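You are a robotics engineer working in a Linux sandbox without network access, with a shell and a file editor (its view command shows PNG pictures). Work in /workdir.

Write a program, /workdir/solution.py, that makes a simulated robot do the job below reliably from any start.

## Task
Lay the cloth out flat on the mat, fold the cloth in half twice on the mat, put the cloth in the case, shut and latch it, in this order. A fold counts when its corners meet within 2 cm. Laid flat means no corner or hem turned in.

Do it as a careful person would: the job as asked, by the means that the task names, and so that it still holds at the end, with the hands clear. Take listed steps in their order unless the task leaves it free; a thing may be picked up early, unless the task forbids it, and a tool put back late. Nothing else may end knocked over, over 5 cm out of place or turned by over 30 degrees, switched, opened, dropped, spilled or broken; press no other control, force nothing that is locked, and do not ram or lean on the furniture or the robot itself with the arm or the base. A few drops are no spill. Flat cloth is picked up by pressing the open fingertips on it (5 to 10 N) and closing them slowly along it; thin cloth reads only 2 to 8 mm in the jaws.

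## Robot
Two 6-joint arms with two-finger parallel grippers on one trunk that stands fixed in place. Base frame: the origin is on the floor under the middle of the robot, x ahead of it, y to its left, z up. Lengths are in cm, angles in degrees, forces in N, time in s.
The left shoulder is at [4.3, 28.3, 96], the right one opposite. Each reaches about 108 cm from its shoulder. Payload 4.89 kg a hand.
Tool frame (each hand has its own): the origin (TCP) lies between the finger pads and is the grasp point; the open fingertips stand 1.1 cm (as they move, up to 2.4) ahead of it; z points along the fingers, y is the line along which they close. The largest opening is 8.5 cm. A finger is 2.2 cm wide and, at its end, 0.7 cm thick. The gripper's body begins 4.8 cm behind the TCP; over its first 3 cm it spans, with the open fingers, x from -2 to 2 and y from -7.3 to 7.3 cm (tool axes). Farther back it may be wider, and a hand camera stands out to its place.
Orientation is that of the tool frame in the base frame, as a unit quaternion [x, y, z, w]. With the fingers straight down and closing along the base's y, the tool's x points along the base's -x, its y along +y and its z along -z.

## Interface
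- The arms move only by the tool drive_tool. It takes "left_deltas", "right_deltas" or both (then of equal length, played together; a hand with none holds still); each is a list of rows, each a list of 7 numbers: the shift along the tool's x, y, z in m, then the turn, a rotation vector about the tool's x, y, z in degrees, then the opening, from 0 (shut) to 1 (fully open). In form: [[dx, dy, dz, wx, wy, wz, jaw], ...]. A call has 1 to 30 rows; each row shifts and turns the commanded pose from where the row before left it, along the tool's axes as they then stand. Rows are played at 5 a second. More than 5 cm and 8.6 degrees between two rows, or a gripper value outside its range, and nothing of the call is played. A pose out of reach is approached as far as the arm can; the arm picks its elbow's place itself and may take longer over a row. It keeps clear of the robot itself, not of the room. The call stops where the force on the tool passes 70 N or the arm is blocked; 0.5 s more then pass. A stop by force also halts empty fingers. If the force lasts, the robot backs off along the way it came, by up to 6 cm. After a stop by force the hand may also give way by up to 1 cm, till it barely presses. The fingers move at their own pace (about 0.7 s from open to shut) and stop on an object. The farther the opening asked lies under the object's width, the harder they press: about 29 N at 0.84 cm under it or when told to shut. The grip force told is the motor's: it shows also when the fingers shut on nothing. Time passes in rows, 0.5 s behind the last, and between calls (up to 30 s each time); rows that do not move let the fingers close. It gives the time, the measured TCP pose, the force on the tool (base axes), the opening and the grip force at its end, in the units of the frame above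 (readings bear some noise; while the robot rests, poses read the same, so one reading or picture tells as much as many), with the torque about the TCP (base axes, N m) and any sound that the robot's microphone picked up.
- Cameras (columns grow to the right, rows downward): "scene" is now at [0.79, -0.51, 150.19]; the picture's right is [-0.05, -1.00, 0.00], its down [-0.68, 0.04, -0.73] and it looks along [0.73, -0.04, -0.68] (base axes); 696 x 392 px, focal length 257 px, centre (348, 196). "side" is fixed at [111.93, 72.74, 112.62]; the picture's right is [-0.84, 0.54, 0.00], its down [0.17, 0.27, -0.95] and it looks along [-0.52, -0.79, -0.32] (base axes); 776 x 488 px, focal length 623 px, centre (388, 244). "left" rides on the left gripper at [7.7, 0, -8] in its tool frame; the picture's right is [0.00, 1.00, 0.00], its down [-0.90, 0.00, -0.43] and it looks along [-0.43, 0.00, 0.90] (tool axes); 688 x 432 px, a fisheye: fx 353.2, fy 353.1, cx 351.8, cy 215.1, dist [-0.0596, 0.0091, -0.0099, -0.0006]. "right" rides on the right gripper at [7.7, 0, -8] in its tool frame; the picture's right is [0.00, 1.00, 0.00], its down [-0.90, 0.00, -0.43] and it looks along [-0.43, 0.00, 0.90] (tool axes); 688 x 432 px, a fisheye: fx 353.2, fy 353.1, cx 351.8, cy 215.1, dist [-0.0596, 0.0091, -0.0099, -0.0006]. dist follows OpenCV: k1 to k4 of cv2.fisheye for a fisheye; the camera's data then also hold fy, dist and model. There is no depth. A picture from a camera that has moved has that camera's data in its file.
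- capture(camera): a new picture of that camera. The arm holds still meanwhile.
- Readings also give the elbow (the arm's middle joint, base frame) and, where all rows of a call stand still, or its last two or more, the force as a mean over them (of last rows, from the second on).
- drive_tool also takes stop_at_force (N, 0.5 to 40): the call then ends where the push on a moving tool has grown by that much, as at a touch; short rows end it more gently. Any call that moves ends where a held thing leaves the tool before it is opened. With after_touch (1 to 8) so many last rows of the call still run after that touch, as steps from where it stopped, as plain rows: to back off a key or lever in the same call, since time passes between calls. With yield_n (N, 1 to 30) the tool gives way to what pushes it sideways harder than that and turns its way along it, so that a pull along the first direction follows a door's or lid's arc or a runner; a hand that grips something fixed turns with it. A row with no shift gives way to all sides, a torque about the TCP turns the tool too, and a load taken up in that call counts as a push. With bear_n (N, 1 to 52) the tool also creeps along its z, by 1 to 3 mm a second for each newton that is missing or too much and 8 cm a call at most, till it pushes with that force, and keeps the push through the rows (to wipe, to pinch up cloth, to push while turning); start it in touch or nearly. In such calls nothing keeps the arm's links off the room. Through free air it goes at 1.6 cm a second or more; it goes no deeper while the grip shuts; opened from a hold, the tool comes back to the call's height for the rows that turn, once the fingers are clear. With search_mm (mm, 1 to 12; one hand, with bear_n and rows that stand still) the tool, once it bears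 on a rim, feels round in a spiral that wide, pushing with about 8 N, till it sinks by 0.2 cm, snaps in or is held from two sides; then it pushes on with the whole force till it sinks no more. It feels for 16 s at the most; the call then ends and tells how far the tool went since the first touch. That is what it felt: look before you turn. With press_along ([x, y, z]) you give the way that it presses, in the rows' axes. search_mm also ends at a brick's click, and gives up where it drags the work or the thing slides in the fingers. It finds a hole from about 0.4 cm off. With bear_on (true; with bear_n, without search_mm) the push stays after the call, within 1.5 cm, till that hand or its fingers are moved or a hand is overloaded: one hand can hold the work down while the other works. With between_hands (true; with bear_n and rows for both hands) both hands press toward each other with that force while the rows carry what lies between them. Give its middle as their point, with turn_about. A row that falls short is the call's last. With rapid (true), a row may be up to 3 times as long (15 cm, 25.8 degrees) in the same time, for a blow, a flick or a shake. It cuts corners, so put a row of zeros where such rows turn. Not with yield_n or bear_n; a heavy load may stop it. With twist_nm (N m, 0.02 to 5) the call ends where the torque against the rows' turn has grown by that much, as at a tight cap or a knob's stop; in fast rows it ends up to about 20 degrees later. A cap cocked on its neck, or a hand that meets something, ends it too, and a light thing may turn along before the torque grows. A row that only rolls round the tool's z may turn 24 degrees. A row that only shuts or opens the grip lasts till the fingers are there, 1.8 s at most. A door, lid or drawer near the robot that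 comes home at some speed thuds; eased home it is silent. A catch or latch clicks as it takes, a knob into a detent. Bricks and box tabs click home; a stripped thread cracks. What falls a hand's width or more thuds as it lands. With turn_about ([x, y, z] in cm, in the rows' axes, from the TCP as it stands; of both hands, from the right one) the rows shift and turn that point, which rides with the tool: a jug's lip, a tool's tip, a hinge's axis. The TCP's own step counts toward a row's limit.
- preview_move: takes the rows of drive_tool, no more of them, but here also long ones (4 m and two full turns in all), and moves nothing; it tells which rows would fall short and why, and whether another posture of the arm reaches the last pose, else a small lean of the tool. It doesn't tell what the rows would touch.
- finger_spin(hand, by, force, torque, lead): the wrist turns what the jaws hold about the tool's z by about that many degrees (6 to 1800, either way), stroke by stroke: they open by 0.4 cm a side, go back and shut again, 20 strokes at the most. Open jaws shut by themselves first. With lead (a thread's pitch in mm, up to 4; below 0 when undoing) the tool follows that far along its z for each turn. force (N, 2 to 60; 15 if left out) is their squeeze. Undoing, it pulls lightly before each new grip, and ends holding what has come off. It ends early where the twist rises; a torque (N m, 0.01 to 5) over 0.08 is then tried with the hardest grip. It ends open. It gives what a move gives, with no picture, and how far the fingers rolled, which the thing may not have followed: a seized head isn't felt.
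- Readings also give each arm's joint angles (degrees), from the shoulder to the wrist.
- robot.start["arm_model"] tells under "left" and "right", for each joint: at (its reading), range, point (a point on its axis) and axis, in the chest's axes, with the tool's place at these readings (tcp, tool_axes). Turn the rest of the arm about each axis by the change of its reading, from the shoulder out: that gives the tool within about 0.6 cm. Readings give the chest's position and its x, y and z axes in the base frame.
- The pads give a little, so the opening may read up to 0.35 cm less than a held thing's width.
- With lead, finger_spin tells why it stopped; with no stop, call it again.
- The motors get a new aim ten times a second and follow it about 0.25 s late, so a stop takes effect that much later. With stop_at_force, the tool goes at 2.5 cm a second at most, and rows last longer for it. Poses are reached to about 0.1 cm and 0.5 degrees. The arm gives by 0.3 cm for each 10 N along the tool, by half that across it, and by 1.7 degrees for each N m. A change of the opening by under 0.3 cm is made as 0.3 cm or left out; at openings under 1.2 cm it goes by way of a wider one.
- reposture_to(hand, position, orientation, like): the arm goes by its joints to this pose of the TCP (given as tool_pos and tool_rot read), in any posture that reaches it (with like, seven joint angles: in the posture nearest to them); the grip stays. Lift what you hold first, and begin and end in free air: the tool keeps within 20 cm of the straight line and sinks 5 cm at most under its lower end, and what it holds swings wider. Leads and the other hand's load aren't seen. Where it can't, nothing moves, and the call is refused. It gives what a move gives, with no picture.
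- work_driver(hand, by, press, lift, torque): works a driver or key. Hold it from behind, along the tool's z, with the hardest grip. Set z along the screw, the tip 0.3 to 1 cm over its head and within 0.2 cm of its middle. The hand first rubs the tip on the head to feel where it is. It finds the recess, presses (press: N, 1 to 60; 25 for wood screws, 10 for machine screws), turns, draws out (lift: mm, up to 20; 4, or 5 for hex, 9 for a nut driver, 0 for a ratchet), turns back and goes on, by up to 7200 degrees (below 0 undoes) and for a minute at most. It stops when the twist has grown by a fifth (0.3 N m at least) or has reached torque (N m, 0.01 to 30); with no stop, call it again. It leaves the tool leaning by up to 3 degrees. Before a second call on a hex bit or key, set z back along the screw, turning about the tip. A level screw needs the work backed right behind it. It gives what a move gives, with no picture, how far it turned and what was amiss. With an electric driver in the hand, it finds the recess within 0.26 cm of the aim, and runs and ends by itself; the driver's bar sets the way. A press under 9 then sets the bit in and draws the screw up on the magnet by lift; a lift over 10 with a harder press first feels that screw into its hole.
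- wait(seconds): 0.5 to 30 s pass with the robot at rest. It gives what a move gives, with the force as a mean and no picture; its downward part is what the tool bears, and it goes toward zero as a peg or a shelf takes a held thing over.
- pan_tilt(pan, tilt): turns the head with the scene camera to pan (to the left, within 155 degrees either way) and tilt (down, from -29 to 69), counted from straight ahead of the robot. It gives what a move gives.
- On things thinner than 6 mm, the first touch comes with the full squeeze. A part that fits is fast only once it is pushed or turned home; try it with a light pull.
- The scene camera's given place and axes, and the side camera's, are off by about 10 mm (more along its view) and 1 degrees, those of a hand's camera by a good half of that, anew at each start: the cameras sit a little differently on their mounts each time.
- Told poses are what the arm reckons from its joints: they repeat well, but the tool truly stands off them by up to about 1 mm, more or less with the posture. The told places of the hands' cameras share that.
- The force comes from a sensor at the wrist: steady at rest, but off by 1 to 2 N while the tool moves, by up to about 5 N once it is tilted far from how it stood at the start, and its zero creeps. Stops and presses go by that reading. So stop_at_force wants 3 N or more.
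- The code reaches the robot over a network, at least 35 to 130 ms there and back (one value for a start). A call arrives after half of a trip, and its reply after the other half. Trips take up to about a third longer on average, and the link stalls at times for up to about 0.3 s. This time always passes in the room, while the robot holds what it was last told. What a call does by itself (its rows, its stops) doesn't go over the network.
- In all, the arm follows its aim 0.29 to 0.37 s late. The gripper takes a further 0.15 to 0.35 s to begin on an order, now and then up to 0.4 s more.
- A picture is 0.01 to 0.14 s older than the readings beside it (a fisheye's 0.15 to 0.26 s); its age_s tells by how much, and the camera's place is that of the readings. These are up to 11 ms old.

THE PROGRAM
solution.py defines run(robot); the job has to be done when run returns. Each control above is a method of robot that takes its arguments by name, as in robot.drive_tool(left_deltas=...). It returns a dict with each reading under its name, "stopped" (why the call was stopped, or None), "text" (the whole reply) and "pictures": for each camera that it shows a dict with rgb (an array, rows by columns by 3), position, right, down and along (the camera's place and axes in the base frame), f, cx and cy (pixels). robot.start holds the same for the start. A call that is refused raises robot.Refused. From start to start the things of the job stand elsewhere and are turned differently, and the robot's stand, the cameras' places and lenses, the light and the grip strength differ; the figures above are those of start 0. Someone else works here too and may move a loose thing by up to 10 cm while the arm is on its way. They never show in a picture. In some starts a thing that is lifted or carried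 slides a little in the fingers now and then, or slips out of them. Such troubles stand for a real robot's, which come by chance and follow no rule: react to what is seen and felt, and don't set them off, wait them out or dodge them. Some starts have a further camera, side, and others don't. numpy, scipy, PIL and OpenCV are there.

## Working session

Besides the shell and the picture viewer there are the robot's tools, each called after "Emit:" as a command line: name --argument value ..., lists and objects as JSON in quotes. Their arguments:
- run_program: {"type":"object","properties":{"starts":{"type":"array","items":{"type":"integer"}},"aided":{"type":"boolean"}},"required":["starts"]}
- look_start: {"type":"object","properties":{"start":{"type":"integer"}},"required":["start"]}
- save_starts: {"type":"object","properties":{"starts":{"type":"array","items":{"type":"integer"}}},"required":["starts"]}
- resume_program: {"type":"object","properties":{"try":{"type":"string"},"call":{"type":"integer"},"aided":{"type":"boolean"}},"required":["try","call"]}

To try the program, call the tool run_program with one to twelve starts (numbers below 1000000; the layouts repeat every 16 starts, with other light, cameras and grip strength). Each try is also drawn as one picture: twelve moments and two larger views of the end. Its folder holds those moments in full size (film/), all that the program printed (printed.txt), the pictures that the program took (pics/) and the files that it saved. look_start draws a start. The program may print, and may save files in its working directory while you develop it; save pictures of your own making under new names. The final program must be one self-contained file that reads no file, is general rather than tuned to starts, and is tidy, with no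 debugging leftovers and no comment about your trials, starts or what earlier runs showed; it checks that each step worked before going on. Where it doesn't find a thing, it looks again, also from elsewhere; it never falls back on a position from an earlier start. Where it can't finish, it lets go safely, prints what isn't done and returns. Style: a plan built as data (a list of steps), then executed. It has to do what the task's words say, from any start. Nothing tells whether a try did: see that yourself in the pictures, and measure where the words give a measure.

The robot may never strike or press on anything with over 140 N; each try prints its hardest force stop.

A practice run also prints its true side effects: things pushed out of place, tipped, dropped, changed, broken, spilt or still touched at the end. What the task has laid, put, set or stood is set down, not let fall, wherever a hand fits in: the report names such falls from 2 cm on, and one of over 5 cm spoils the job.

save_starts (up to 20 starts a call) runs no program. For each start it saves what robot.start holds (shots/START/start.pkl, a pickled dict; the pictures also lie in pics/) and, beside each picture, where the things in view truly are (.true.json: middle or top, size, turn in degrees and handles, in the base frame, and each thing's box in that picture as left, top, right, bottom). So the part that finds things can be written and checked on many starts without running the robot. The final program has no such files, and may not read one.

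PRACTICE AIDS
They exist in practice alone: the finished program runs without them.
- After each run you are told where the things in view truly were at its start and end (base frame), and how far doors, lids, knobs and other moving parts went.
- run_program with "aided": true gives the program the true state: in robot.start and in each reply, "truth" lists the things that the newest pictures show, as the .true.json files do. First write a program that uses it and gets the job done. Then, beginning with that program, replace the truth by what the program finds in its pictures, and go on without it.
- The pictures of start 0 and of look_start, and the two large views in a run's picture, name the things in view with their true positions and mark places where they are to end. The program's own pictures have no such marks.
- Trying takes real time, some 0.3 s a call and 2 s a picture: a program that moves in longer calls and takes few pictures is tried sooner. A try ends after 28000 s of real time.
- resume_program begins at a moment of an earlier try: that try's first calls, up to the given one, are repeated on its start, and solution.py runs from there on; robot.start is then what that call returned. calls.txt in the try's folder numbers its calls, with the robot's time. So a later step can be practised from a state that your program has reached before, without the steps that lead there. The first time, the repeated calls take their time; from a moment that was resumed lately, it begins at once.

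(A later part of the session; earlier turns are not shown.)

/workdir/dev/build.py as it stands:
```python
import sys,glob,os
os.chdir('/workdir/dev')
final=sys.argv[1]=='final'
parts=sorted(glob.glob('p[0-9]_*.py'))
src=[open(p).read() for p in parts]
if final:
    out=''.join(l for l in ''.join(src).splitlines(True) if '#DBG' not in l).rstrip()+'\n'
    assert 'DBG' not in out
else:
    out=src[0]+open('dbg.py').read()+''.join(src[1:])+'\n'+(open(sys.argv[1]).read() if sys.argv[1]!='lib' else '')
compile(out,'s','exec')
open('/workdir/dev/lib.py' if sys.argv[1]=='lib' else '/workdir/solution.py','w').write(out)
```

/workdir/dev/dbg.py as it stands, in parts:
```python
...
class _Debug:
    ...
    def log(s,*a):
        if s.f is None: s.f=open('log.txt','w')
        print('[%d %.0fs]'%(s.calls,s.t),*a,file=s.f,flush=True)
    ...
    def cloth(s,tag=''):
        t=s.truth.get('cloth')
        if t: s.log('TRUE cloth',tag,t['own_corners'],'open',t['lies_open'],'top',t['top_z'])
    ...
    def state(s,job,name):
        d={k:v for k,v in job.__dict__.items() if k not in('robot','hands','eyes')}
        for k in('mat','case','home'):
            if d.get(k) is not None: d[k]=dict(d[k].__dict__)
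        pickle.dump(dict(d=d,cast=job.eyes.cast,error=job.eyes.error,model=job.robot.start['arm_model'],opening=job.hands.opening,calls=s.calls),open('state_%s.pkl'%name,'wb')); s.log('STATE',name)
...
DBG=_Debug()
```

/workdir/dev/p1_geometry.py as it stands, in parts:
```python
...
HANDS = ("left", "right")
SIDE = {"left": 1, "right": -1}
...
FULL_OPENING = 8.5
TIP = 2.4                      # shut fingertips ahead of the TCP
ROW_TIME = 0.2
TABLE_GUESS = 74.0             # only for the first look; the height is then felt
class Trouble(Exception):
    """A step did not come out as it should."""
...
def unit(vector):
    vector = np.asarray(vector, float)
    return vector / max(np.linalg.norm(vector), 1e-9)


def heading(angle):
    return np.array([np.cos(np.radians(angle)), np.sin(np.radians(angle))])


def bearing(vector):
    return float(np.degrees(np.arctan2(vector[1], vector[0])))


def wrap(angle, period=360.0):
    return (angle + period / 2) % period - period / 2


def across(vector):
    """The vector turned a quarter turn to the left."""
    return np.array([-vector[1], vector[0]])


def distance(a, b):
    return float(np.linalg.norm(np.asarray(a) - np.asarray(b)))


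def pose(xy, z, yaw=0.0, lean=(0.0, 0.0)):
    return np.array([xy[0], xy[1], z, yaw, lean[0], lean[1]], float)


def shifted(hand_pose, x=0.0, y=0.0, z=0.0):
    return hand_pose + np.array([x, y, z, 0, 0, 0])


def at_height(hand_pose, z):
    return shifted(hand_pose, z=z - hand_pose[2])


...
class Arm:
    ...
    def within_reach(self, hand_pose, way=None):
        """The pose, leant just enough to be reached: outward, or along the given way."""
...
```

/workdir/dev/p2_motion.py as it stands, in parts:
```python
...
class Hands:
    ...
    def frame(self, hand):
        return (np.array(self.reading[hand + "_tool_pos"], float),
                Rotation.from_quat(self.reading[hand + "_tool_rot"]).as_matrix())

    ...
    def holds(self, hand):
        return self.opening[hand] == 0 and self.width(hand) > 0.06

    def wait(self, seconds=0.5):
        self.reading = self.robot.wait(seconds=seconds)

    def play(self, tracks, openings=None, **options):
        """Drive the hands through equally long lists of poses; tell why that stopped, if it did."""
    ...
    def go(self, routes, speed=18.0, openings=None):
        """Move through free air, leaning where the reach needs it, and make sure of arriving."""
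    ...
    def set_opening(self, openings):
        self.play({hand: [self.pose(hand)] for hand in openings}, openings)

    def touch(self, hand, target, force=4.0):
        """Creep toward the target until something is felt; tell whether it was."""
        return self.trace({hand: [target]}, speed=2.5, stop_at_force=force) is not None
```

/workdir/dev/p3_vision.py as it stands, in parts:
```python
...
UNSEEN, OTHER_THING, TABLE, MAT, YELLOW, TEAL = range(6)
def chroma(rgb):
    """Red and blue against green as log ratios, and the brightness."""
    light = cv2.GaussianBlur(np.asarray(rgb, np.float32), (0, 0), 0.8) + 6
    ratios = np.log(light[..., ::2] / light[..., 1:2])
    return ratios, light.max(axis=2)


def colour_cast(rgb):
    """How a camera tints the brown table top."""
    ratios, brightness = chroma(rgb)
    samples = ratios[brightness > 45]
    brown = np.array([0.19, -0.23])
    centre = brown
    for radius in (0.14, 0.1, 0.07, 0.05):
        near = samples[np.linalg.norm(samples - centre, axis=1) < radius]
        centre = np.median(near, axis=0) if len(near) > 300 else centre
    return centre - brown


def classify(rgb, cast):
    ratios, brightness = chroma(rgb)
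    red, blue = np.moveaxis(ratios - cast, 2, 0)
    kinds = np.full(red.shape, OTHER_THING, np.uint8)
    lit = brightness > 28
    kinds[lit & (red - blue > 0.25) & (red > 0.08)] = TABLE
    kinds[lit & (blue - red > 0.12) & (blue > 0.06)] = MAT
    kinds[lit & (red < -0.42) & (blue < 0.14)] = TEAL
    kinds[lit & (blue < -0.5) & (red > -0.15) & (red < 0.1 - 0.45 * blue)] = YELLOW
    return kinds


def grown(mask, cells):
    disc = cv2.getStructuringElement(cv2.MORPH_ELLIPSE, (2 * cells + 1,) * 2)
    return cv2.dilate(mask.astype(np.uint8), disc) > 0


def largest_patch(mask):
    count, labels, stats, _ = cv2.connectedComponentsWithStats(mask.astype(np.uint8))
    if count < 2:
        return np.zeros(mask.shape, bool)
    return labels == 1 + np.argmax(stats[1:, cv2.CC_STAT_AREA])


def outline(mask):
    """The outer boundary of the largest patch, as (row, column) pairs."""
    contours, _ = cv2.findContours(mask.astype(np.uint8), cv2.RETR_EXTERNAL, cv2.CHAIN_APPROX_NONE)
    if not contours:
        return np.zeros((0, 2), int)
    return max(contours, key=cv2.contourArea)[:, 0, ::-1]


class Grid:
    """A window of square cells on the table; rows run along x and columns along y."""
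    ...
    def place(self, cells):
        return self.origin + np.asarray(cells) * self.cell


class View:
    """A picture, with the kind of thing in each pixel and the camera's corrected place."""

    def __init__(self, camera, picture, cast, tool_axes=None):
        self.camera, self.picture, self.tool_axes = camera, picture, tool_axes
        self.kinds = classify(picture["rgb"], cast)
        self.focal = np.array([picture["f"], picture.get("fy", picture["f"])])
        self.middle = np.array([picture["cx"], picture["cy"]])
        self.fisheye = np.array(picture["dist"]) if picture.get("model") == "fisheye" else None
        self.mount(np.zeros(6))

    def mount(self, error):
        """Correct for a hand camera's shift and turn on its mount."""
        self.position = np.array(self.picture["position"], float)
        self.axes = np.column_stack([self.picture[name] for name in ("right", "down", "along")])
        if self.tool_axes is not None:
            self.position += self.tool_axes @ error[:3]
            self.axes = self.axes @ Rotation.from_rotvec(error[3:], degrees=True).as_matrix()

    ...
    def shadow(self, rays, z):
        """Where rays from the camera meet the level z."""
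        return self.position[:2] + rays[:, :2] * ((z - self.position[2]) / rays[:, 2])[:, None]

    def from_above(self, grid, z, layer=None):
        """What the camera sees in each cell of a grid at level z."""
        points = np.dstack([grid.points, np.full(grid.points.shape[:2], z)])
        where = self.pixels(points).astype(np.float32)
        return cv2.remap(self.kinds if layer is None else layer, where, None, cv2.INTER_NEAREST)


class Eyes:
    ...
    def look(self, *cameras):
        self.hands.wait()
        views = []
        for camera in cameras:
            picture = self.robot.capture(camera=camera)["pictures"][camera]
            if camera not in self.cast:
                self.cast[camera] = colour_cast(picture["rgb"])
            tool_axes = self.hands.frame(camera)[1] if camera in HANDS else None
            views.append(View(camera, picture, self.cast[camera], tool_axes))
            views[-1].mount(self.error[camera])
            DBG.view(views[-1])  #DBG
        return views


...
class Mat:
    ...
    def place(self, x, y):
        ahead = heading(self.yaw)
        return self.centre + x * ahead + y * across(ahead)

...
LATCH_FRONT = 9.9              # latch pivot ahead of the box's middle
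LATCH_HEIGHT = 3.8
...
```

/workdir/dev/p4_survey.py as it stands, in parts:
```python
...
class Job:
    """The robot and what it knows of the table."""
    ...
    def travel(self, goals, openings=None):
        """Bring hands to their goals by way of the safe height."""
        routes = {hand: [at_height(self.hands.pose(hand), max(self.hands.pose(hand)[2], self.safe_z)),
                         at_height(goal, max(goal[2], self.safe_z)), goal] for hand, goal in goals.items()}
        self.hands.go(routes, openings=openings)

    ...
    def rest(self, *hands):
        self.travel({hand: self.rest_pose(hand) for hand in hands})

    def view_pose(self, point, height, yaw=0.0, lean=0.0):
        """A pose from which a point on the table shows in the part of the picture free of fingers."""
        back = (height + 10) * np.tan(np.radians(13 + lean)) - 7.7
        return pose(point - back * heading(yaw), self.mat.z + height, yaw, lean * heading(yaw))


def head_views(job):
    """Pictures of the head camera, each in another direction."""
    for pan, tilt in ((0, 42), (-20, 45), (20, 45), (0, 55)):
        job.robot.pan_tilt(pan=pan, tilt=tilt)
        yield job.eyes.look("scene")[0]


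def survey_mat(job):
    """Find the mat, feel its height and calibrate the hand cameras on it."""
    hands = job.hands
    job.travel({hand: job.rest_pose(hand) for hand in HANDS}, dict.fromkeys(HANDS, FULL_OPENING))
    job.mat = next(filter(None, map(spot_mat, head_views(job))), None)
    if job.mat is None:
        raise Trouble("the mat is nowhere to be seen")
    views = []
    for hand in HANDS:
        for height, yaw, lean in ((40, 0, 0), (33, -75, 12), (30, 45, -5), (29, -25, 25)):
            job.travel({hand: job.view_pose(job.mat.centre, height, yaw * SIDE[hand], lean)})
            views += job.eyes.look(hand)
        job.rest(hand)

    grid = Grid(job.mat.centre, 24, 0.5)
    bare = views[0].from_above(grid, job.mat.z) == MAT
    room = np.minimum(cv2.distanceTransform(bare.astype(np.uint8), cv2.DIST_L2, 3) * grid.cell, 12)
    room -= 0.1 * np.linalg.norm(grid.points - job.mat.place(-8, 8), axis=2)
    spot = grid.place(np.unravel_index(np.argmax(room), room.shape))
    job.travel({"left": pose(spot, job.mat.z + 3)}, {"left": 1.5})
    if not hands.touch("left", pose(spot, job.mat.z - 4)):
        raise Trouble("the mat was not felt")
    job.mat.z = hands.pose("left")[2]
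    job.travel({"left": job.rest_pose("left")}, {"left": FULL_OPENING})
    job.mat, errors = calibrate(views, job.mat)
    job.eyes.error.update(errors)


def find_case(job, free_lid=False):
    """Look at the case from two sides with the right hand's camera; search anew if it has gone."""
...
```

View /tmp/m.png

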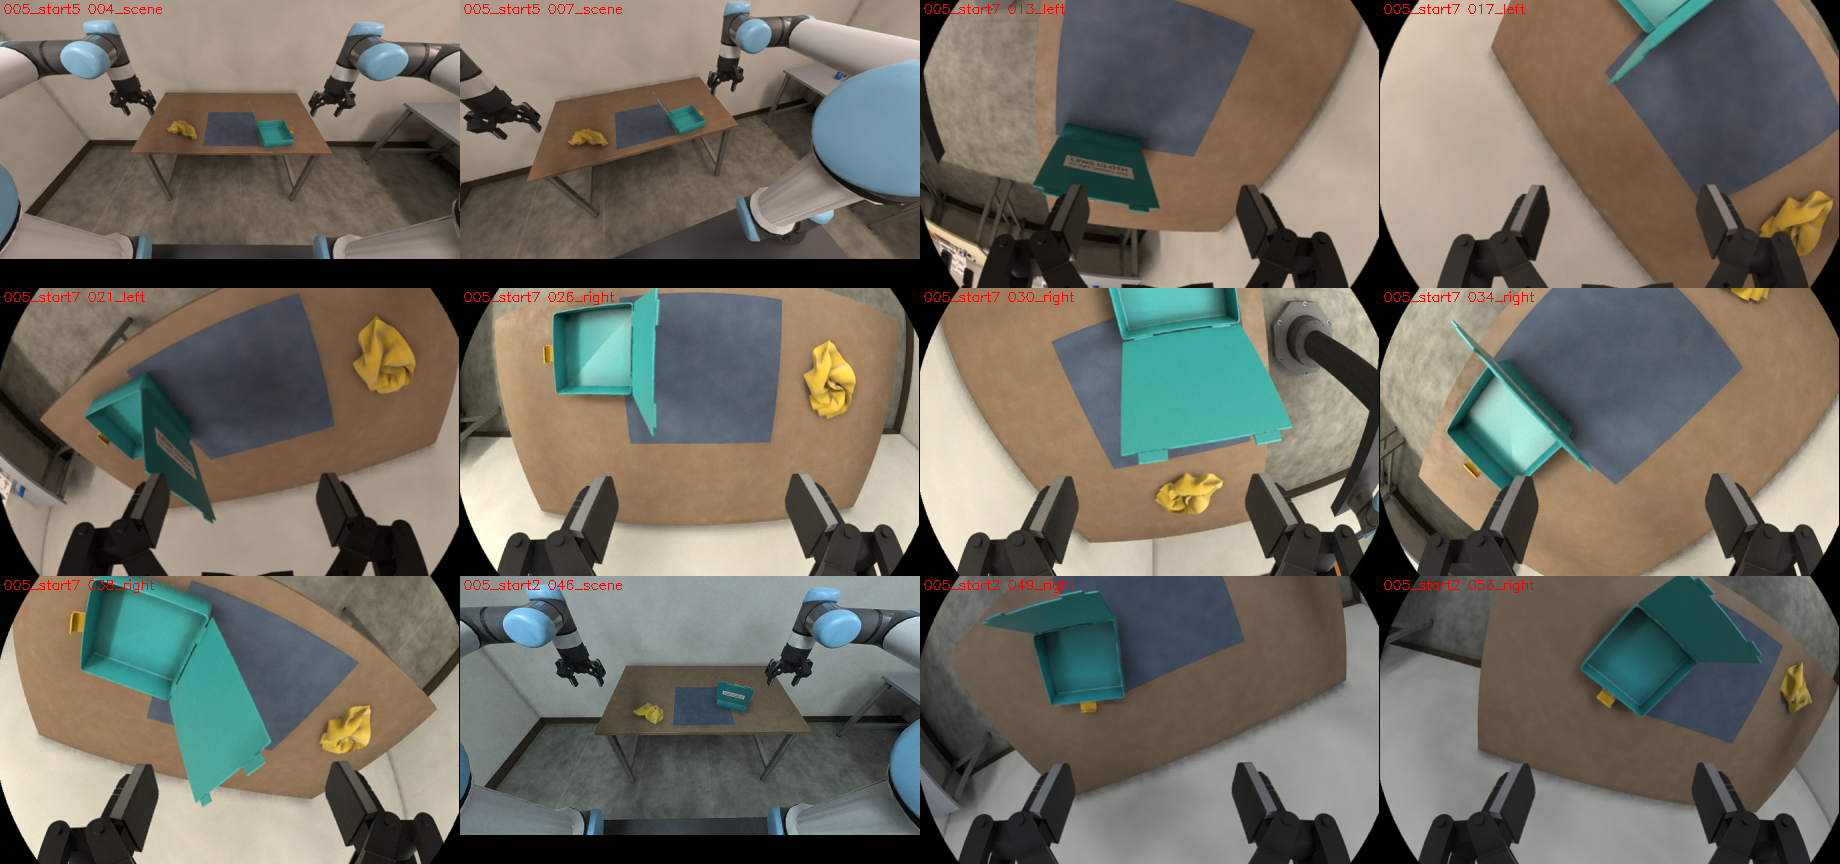

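```bash
cd /workdir/dev; python3 - <<'E'
import re
s=open('p3_vision.py').read()
a=s.index('def colour_cast');b=s.index('def classify')
s=s[:a]+'''def colour_cast(view):
    """How a camera tints the brown table top."""
    ratios, brightness = chroma(view.picture["rgb"])
    top = Grid((92, 0), (56, 100), 1.0)
    samples = view.from_above(top, TABLE_GUESS, ratios)[view.from_above(top, TABLE_GUESS, brightness) > 35]
    samples = samples[(samples[:, 1] > -0.6) & (samples[:, 0] - samples[:, 1] > 0.1) & (samples[:, 0] > -0.1)]
    if len(samples) < 300:
        return None
    centre = np.median(samples, axis=0)
    for _ in range(3):
        gaps = np.linalg.norm(samples - centre, axis=1)
        centre = np.median(samples[gaps <= np.median(gaps)], axis=0)
    return centre - (0.19, -0.23)


'''+s[b:]
s=s.replace('def __init__(self, camera, picture, cast, tool_axes=None):','def __init__(self, camera, picture, tool_axes=None):').replace('        self.kinds = classify(picture["rgb"], cast)\n','        self.kinds = None\n')
a=s.index('            if camera not in self.cast:');b=s.index('        return views\n',a)
s=s[:a]+'''            view = View(camera, picture, self.hands.frame(camera)[1] if camera in HANDS else None)
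            view.mount(self.error[camera])
            if self.cast.get(camera) is None:
                self.cast[camera] = colour_cast(view)
            view.kinds = classify(picture["rgb"], 0 if self.cast[camera] is None else self.cast[camera])
            DBG.view(view)  #DBG
            views.append(view)
'''+s[b:]
open('p3_vision.py','w').write(s)
s=open('p4_survey.py').read()
s=s.replace('* grid.cell, 12)','* grid.cell, 6)').replace('job.mat.place(-8, 8)','job.mat.place(-10, 8)')
s=s.replace('''    if not hands.touch("left", pose(spot, job.mat.z - 4)):''','''    if not hands.touch("left", shifted(hands.pose("left"), z=-7)):''')
open('p4_survey.py','w').write(s)
s=open('p1_geometry.py').read().replace('TIP = 2.4 ','TIP = 2.5 ');open('p1_geometry.py','w').write(s)
E
cat > p5_cloth.py <<'E'
# ---------------------------------------------------------------- the cloth as it is seen

class Shape:
    """The cloth's silhouette on the table, as all given views agree on it."""

    def __init__(self, job, views, grid):
        self.grid, self.views = grid, views
        kinds = np.array([view.from_above(grid, job.mat.z + 0.1) for view in views])
        for view, layer in zip(views, kinds):
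            if job.case:
                latch = view.shadow(job.case.place(LATCH_FRONT + 1, 0, LATCH_HEIGHT + 0.6)[None] - view.position, job.mat.z)
                near = np.linalg.norm(grid.points - latch, axis=2) < 4.5
                layer[near & (layer == YELLOW)] = UNSEEN
        self.bare = ((kinds == TABLE) | (kinds == MAT)).any(axis=0)
        yellow = (kinds == YELLOW).any(axis=0) & ~self.bare
        self.mask = largest_patch(~grown(~grown(yellow, 1), 1))
        self.contour = grid.place(outline(self.mask))
        self.points = grid.points[self.mask]
        self.area = len(self.points) * grid.cell ** 2

    def inward(self, point, radius=4.0):
        """From a point of the outline into the cloth."""
        return unit(self.points[np.linalg.norm(self.points - point, axis=1) < radius].mean(axis=0) - point)

    def angles(self, radius):
        """The angle that the cloth fills round each point of the outline."""
        cells = int(round(radius / self.grid.cell))
        disc = cv2.getStructuringElement(cv2.MORPH_ELLIPSE, (2 * cells + 1,) * 2).astype(np.float32)
        filled = cv2.filter2D((~self.bare | self.mask).astype(np.float32), -1, disc / disc.sum())
        return 360 * filled[tuple(outline(self.mask).T)]

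    def tips(self):
        """The outline's jutting points, the best first."""
        score = self.angles(1.5) + self.angles(4.5)
        tips = []
        for index in np.argsort(score):
            if score[index] < 290 and all(distance(self.contour[index], tip) > 4 for tip in tips):
                tips.append(self.contour[index])
        return tips


def table_grid(job):
    return Grid(job.mat.place(4, 10), (60, 104), 0.2)


def look_at_cloth(job, point, hands=HANDS):
    """The cloth's shape, seen from two sides by the hands that are free."""
    views = []
    spots = {hand: [point + (0, 14 * SIDE[hand])] for hand in hands}
    if len(hands) == 1:
        spots[hands[0]].insert(0, point + (3, -2 * SIDE[hands[0]]))
    for turn in range(3 - len(hands)):
        job.travel({hand: job.view_pose(spots[hand][turn], 38) for hand in hands}, dict.fromkeys(hands, FULL_OPENING))
        views += job.eyes.look(*hands)
    shape = Shape(job, views, table_grid(job))
    DBG.cloth("look"); DBG.log("area", round(shape.area))  #DBG
    DBG.top("look", Grid(point, (50, 56), 0.15), job.mat.z, views, shape.tips(), [shape.contour])  #DBG
    return shape


def spot_cloth(job):
    """Find the cloth with the head camera, then look at it closely."""
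    job.rest(*HANDS)
    for view in head_views(job):
        rough = Shape(job, [view], Grid(job.mat.place(8, 0), (76, 130), 0.5))
        if rough.area > 50:
            return look_at_cloth(job, rough.points.mean(axis=0))
    raise Trouble("the cloth is nowhere to be seen")


# ---------------------------------------------------------------- handling the cloth

def grip_pose(job, hand, point, yaw):
    """The pose for a pinch: the fingers close across the yaw and stand level on the table."""
    arm = job.hands.arm[hand]
    return arm.within_reach(pose(point, job.mat.z, yaw), heading(yaw))


def pinch(job, hand, target, width=3.6):
    """Press the open fingertips on the cloth and close them along it."""
    hands = job.hands
    hands.go({hand: shifted(target, z=1.2)}, openings={hand: width})
    if not hands.touch(hand, shifted(target, z=-1.0), 3.5):
        raise Trouble("nothing was felt under the fingers")
    widths = [*np.linspace(width, 0, 5)[1:], 0]
    hands.play({hand: [hands.pose(hand)] * len(widths)}, {hand: widths}, bear_n=6)
    hands.go({hand: shifted(hands.pose(hand), z=1.5)})
    if not hands.holds(hand):
        raise Trouble("the pinch came up empty")


def pinch_tip(job, hand, tip, yaw, inset=1.8):
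    """Look closely at a tip of the cloth and pinch it."""
    job.travel({hand: shifted(grip_pose(job, hand, tip, yaw), z=10)}, {hand: 3.6})
    close = Shape(job, job.eyes.look(hand), Grid(tip, 20, 0.1))
    near = [other for other in close.tips() if distance(other, tip) < 3.5] if close.area > 10 else []
    DBG.top("close", close.grid, job.mat.z, close.views, [tip] + near[:1], [close.contour])  #DBG
    if not near:
        raise Trouble("the cloth's tip is no longer there")
    inward = close.inward(near[0])
    yaw += wrap(bearing(inward) - yaw, 180)
    pinch(job, hand, grip_pose(job, hand, near[0] + inset * inward, yaw))


def let_go(job, *hands):
    job.hands.set_opening(dict.fromkeys(hands, 3.0))
    job.hands.go({hand: shifted(job.hands.pose(hand), z=8) for hand in hands})


def drag_out(job):
    """Hang the cloth from the left hand and trail it onto the table, toward the left."""
    hands, mat = job.hands, job.mat
    start, end = mat.place(-8, -12), mat.place(-8, 33)
    hands.go({"left": [at_height(hands.pose("left"), mat.z + 30), pose(start, mat.z + 39, -90)]})
    hands.wait(1)
    hands.go({"left": [pose(start + (0, 2), mat.z + 34, -90), pose(end - (0, 6), mat.z + 4, -90), pose(end, mat.z + 1.5, -90)]}, 12)
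    return end


E
cat > e4.py <<'E'
def run(robot):
    robot=DBG.wrap(robot); DBG.keep=True
    job=Job(robot); survey_mat(job); find_case(job); DBG.state(job,'survey')
    H=job.hands; mat=job.mat
    shape=spot_cloth(job); job.rest('right')
    tip=shape.tips()[0]
    for k in range(3):
        pinch_tip(job,'left',tip,wrap(bearing(shape.inward(tip))+20,180)-20)
        A=drag_out(job)
        shape=look_at_cloth(job,A-(0,26),['right'])
        d=np.linalg.norm(shape.contour-A,axis=1); tip=shape.contour[np.argmax(d)]
        DBG.log('LENGTH',d.max()); print('len',round(d.max(),1))
        if d.max()>32: break
        let_go(job,'left'); job.rest('right')
    DBG.state(job,'kite')
    ax=unit(tip-A); rel=shape.contour-A; lon=rel@ax; lat=rel@across(ax)
    i=np.argmax(np.where(lon>22,np.abs(lat),0)); P=shape.contour[i]; inw=shape.inward(P)
    DBG.log('P',P,lon[i],lat[i])
    g=grip_pose(job,'right',P+1.5*inw,wrap(bearing(inw),180))
    job.travel({'right':shifted(g,z=8)},{'right':3.6}); pinch(job,'right',g)
    span=distance(H.pose('left')[:2],H.pose('right')[:2])
    yr=H.pose('right')[3]+wrap(-90-bearing(g[:2]-A))
    def two(x,z): return {'left':pose(mat.place(x,8+span/2),mat.z+z,-90),'right':pose(mat.place(x,8-span/2),mat.z+z,yr)}
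    H.go({h:at_height(H.pose(h),mat.z+22) for h in HANDS})
    H.go(two(8,27)); H.wait(1); robot.capture(camera='scene'); robot.capture(camera='side'); DBG.cloth('hang')
    H.go({h:[two(*p)[h] for p in ((6,22),(-15,3),(-19,1.5))] for h in HANDS},10)
    let_go(job,'right')
    shape=look_at_cloth(job,mat.place(-8,6),['right']); DBG.state(job,'tri')
E
python3 build.py e4.py
```

```text
(no output)
```

Emit:
run_program --starts '[0,6,9,14]' --aided true

```text
start 0: the program ran to its end; ended at 255 s after 128 calls; force stops 0; side effects: none; picture: runs/006_start0/film.png
truly, at the start (base frame, cm): cloth middle [77.1, 34.0, 75.6], its own corners [[87.3, 34.7, 74.1], [80.0, 28.3, 74.1], [67.6, 35.0, 74.1], [73.2, 43.3, 74.1]], 30% lying open; mat top [81.0, 0.0, 74.2], turned -90.0 degrees; case top [83.3, -41.7, 74.4], turned 172.0 degrees; case latch middle [84.8, -30.5, 78.4], turned to 75.0 degrees (shut 0.0, open 75.0)
truly, at the end (base frame, cm): cloth middle [76.4, -2.5, 75.6], its own corners [[81.7, 7.2, 74.3], [75.3, -6.5, 74.3], [67.4, -9.2, 74.5], [86.4, -4.2, 74.3]], 34% lying open; mat top [81.0, 0.0, 74.2], turned -90.0 degrees; case top [83.3, -41.7, 74.4], turned 172.0 degrees
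truly, parts that move: case latch turns from 0 (shut) to 75 (open) degrees: 75 at the start, 75 to 75 on the way, 75 at the end; case lid turns from 0 (shut) to 112 (open) degrees: 112 at the start, 112 to 112 on the way, 112 at the end
len 18.7
len 29.5
len 29.1

start 6: the program ran to its end; ended at 262 s after 128 calls; force stops 0; side effects: none; picture: runs/006_start6/film.png
truly, at the start (base frame, cm): cloth middle [70.9, 32.8, 75.3], its own corners [[79.5, 38.9, 74.1], [77.7, 30.1, 74.1], [61.1, 26.6, 74.1], [67.7, 40.5, 74.1]], 36% lying open; mat top [81.0, 0.0, 74.2], turned -90.0 degrees; case top [71.0, -45.6, 74.4], turned -7.0 degrees; case lid middle [72.7, -32.5, 88.7], turned to 112.0 degrees (shut 0.0, open 112.0); case middle [70.9, -46.0, 76.9], turned -7.0 degrees
truly, at the end (base frame, cm): cloth middle [66.9, 0.1, 75.9], its own corners [[72.9, -2.4, 74.3], [65.0, -4.0, 74.3], [61.5, -5.4, 76.6], [83.1, 5.3, 76.0]], 33% lying open; mat top [81.0, 0.0, 74.2], turned -90.0 degrees; case top [71.0, -45.6, 74.4], turned -7.0 degrees; case lid middle [72.7, -32.5, 88.7], turned to 112.0 degrees (shut 0.0, open 112.0)
truly, parts that move: case lid turns from 0 (shut) to 112 (open) degrees: 112 at the start, 112 to 112 on the way, 112 at the end; case latch turns from 0 (shut) to 75 (open) degrees: 75 at the start, 75 to 75 on the way, 75 at the end
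len 16.4
len 16.8
len 27.4

start 9: the program ran to its end; ended at 164 s after 87 calls; force stops 0; side effects: lc cloth is still touched; picture: runs/006_start9/film.png
truly, at the start (base frame, cm): cloth middle [74.1, 30.3, 75.8], its own corners [[79.9, 36.4, 74.1], [78.1, 28.0, 74.1], [64.4, 23.9, 74.1], [77.8, 30.4, 77.0]], 24% lying open; mat top [81.0, 0.0, 74.2], turned -90.0 degrees; case top [87.2, -32.0, 74.4], turned 165.0 degrees; case lid middle [83.7, -44.7, 88.7], turned to 112.0 degrees (shut 0.0, open 112.0); case middle [87.3, -31.6, 76.9], turned 165.0 degrees; case latch middle [90.2, -21.1, 78.4], turned to 75.0 degrees (shut 0.0, open 75.0)
truly, at the end (base frame, cm): cloth middle [67.6, 6.4, 75.2], its own corners [[69.9, -6.2, 74.3], [83.4, 10.0, 74.3], [61.7, 19.5, 74.0], [70.2, 6.0, 74.3]], 57% lying open; mat top [81.0, 0.0, 74.2], turned -90.0 degrees; case top [87.2, -32.0, 74.4], turned 165.0 degrees; case latch middle [90.2, -21.1, 78.4], turned to 75.0 degrees (shut 0.0, open 75.0)
truly, parts that move: case lid turns from 0 (shut) to 112 (open) degrees: 112 at the start, 112 to 112 on the way, 112 at the end; case latch turns from 0 (shut) to 75 (open) degrees: 75 at the start, 75 to 75 on the way, 75 at the end
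len 32.3

start 14: the program ran to its end; ended at 262 s after 128 calls; force stops 0; side effects: none; picture: runs/006_start14/film.png
truly, at the start (base frame, cm): cloth middle [72.5, 32.8, 75.9], its own corners [[80.3, 36.0, 74.1], [75.8, 27.7, 74.1], [62.0, 31.1, 74.1], [76.9, 37.2, 74.2]], 25% lying open; mat top [81.0, 0.0, 74.2], turned -90.0 degrees; case top [82.7, -41.7, 74.4], turned -64.0 degrees; case latch middle [72.5, -46.6, 78.4], turned to 75.0 degrees (shut 0.0, open 75.0); case lid middle [94.6, -36.0, 88.7], turned to 112.0 degrees (shut 0.0, open 112.0); case middle [82.3, -41.9, 76.9], turned -64.0 degrees
truly, at the end (base frame, cm): cloth middle [77.2, 2.4, 75.9], its own corners [[84.3, 3.7, 78.0], [59.8, -1.0, 75.0], [83.0, 6.6, 78.0], [81.8, -1.0, 74.6]], 35% lying open; mat top [81.0, 0.0, 74.2], turned -90.0 degrees; case top [82.7, -41.7, 74.4], turned -64.0 degrees
truly, parts that move: case latch turns from 0 (shut) to 75 (open) degrees: 75 at the start, 75 to 75 on the way, 75 at the end; case lid turns from 0 (shut) to 112 (open) degrees: 112 at the start, 112 to 112 on the way, 112 at the end
len 20.5
len 27.2
len 31.0
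```

```bash
cd /workdir/dev; cat > rows.py <<'E'
import sys,cv2,glob,numpy as np
# rows.py height pattern dirs... : one row (wrapped) per run of its debug pictures
H=int(sys.argv[1]);pat=sys.argv[2];rows=[];W=1900
for d in sys.argv[3:]:
    row=[]
    for f in sorted(glob.glob(d+'/d[0-9]*_'+pat+'.jpg')):
        im=cv2.imread(f)
        if im.shape[1]>1.7*im.shape[0] and 'both' not in f: im=im[:,:im.shape[1]//2]
        im=cv2.resize(im,(int(im.shape[1]*H/im.shape[0]),H),interpolation=cv2.INTER_AREA)
        cv2.putText(im,d.split('start')[-1]+':'+f.split('/')[-1][1:-4],(2,12),0,.42,(255,255,0),1)
        if sum(i.shape[1] for i in row)+im.shape[1]>W: rows.append(row);row=[]
        row.append(im)
    if row: rows.append(row)
rows=[np.hstack(r) for r in rows];W=max(r.shape[1] for r in rows)
cv2.imwrite('/tmp/m.png',np.vstack([np.pad(r,((0,2),(0,W-r.shape[1]),(0,0))) for r in rows]))
E
cd ../runs; L=$(ls | tail -1 | cut -c1-3); python3 ../dev/rows.py 270 '*' $L*; grep -E "TRUE cloth|LENGTH|\] P " $L*/log.txt | cut -c10-200
```

```text
0/log.txt:[51 83s] TRUE cloth look [[87.3, 34.7, 74.1], [80.0, 28.3, 74.1], [67.6, 35.0, 74.1], [73.2, 43.3, 74.1]] open 0.3 top 80.4
0/log.txt:[68 126s] TRUE cloth look [[70.3, 28.2, 77.5], [70.0, 27.0, 76.4], [70.5, 14.0, 74.3], [77.3, 17.3, 74.4]] open 0.35 top 78.8
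0/log.txt:[68 126s] LENGTH 18.722427921416873
0/log.txt:[87 166s] TRUE cloth look [[65.7, 4.3, 74.3], [75.6, 13.5, 74.5], [73.0, 31.1, 76.9], [83.0, 15.4, 74.3]] open 0.44 top 76.9
0/log.txt:[87 166s] LENGTH 29.46716205342985
0/log.txt:[106 212s] TRUE cloth look [[72.8, 30.4, 75.7], [76.8, 16.7, 75.2], [78.3, 4.3, 75.7], [72.3, 12.3, 76.4]] open 0.39 top 78.3
0/log.txt:[106 212s] LENGTH 29.054279746680677
0/log.txt:[109 219s] P [72.56 10.15] 22.16577211978112 -5.241036412213388
0/log.txt:[119 236s] TRUE cloth hang [[91.9, 7.6, 82.6], [87.8, -5.0, 88.5], [86.1, -7.5, 94.8], [90.6, -3.9, 74.3]] open 0.16 top 102.7
0/log.txt:[128 254s] TRUE cloth look [[81.7, 7.2, 74.3], [75.3, -6.5, 74.3], [67.4, -9.2, 74.5], [86.4, -4.2, 74.3]] open 0.34 top 78.4
14/log.txt:[51 86s] TRUE cloth look [[80.3, 36.0, 74.1], [75.8, 27.7, 74.1], [62.0, 31.1, 74.1], [76.9, 37.2, 74.2]] open 0.25 top 79.9
14/log.txt:[68 131s] TRUE cloth look [[77.1, 12.6, 74.3], [83.3, 25.4, 76.4], [74.3, 27.8, 76.0], [70.4, 19.2, 74.1]] open 0.33 top 78.1
14/log.txt:[68 131s] LENGTH 20.473364720413706
14/log.txt:[87 172s] TRUE cloth look [[73.2, 30.7, 76.7], [66.6, 14.4, 74.3], [77.1, 6.9, 74.3], [64.4, 17.9, 74.1]] open 0.39 top 78.1
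14/log.txt:[87 172s] LENGTH 27.17800021133426
14/log.txt:[106 218s] TRUE cloth look [[65.8, 2.5, 75.3], [72.6, 12.2, 76.1], [73.2, 32.3, 76.9], [70.5, 13.7, 75.2]] open 0.39 top 77.6
14/log.txt:[106 218s] LENGTH 31.034075147756276
14/log.txt:[109 225s] P [76.04  9.39] 22.25236331791585 8.395328304339314
14/log.txt:[119 243s] TRUE cloth hang [[93.2, -6.4, 78.0], [88.0, -2.0, 102.9], [84.4, 0.1, 77.2], [81.7, -1.3, 76.2]] open 0.19 top 102.9
14/log.txt:[128 261s] TRUE cloth look [[84.3, 3.7, 78.0], [59.8, -1.0, 75.0], [83.0, 6.6, 78.0], [81.8, -1.0, 74.6]] open 0.35 top 79.2
6/log.txt:[51 84s] TRUE cloth look [[79.5, 38.9, 74.1], [77.7, 30.1, 74.1], [61.1, 26.6, 74.1], [67.7, 40.5, 74.1]] open 0.36 top 78.4
6/log.txt:[68 126s] TRUE cloth look [[78.8, 22.3, 74.3], [74.8, 34.0, 74.1], [69.1, 18.2, 74.3], [70.2, 16.3, 74.5]] open 0.34 top 77.6
6/log.txt:[68 126s] LENGTH 16.446216687056054
6/log.txt:[87 170s] TRUE cloth look [[79.7, 22.9, 74.4], [74.9, 34.3, 74.1], [67.7, 18.2, 74.1], [69.9, 15.9, 75.0]] open 0.38 top 78.0
6/log.txt:[87 170s] LENGTH 16.774208906535186
6/log.txt:[106 214s] TRUE cloth look [[83.2, 13.7, 74.3], [64.8, 6.4, 74.7], [73.5, 11.0, 76.2], [72.9, 30.9, 76.1]] open 0.46 top 78.9
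6/log.txt:[106 214s] LENGTH 27.36088877039967
6/log.txt:[109 222s] P [70.96 10.33] 22.17141125089509 4.693540569181928
6/log.txt:[119 243s] TRUE cloth hang [[88.9, -2.4, 87.9], [89.1, -3.0, 94.9], [90.5, -3.0, 100.1], [89.1, 5.0, 81.0]] open 0.13 top 104.2
6/log.txt:[128 261s] TRUE cloth look [[72.9, -2.4, 74.3], [65.0, -4.0, 74.3], [61.5, -5.4, 76.6], [83.1, 5.3, 76.0]] open 0.33 top 79.4
9/log.txt:[51 85s] TRUE cloth look [[79.9, 36.4, 74.1], [78.1, 28.0, 74.1], [64.4, 23.9, 74.1], [77.8, 30.4, 77.0]] open 0.24 top 79.2
9/log.txt:[68 129s] TRUE cloth look [[76.8, 1.0, 75.5], [70.6, 7.6, 74.3], [69.2, 32.4, 74.1], [73.4, 18.0, 74.2]] open 0.34 top 79.8
9/log.txt:[68 129s] LENGTH 32.317171592186504
9/log.txt:[68 129s] P [68.98  9.89] 22.177596050672882 -7.221426994572376
9/log.txt:[78 146s] TRUE cloth hang [[88.4, -2.9, 91.6], [89.5, 8.3, 81.6], [87.1, 19.8, 96.9], [87.8, 6.7, 93.6]] open 0.15 top 105.0
9/log.txt:[87 163s] TRUE cloth look [[69.9, -6.2, 74.3], [83.4, 10.0, 74.3], [61.7, 19.5, 74.0], [70.2, 6.0, 74.3]] open 0.57 top 79.5
```

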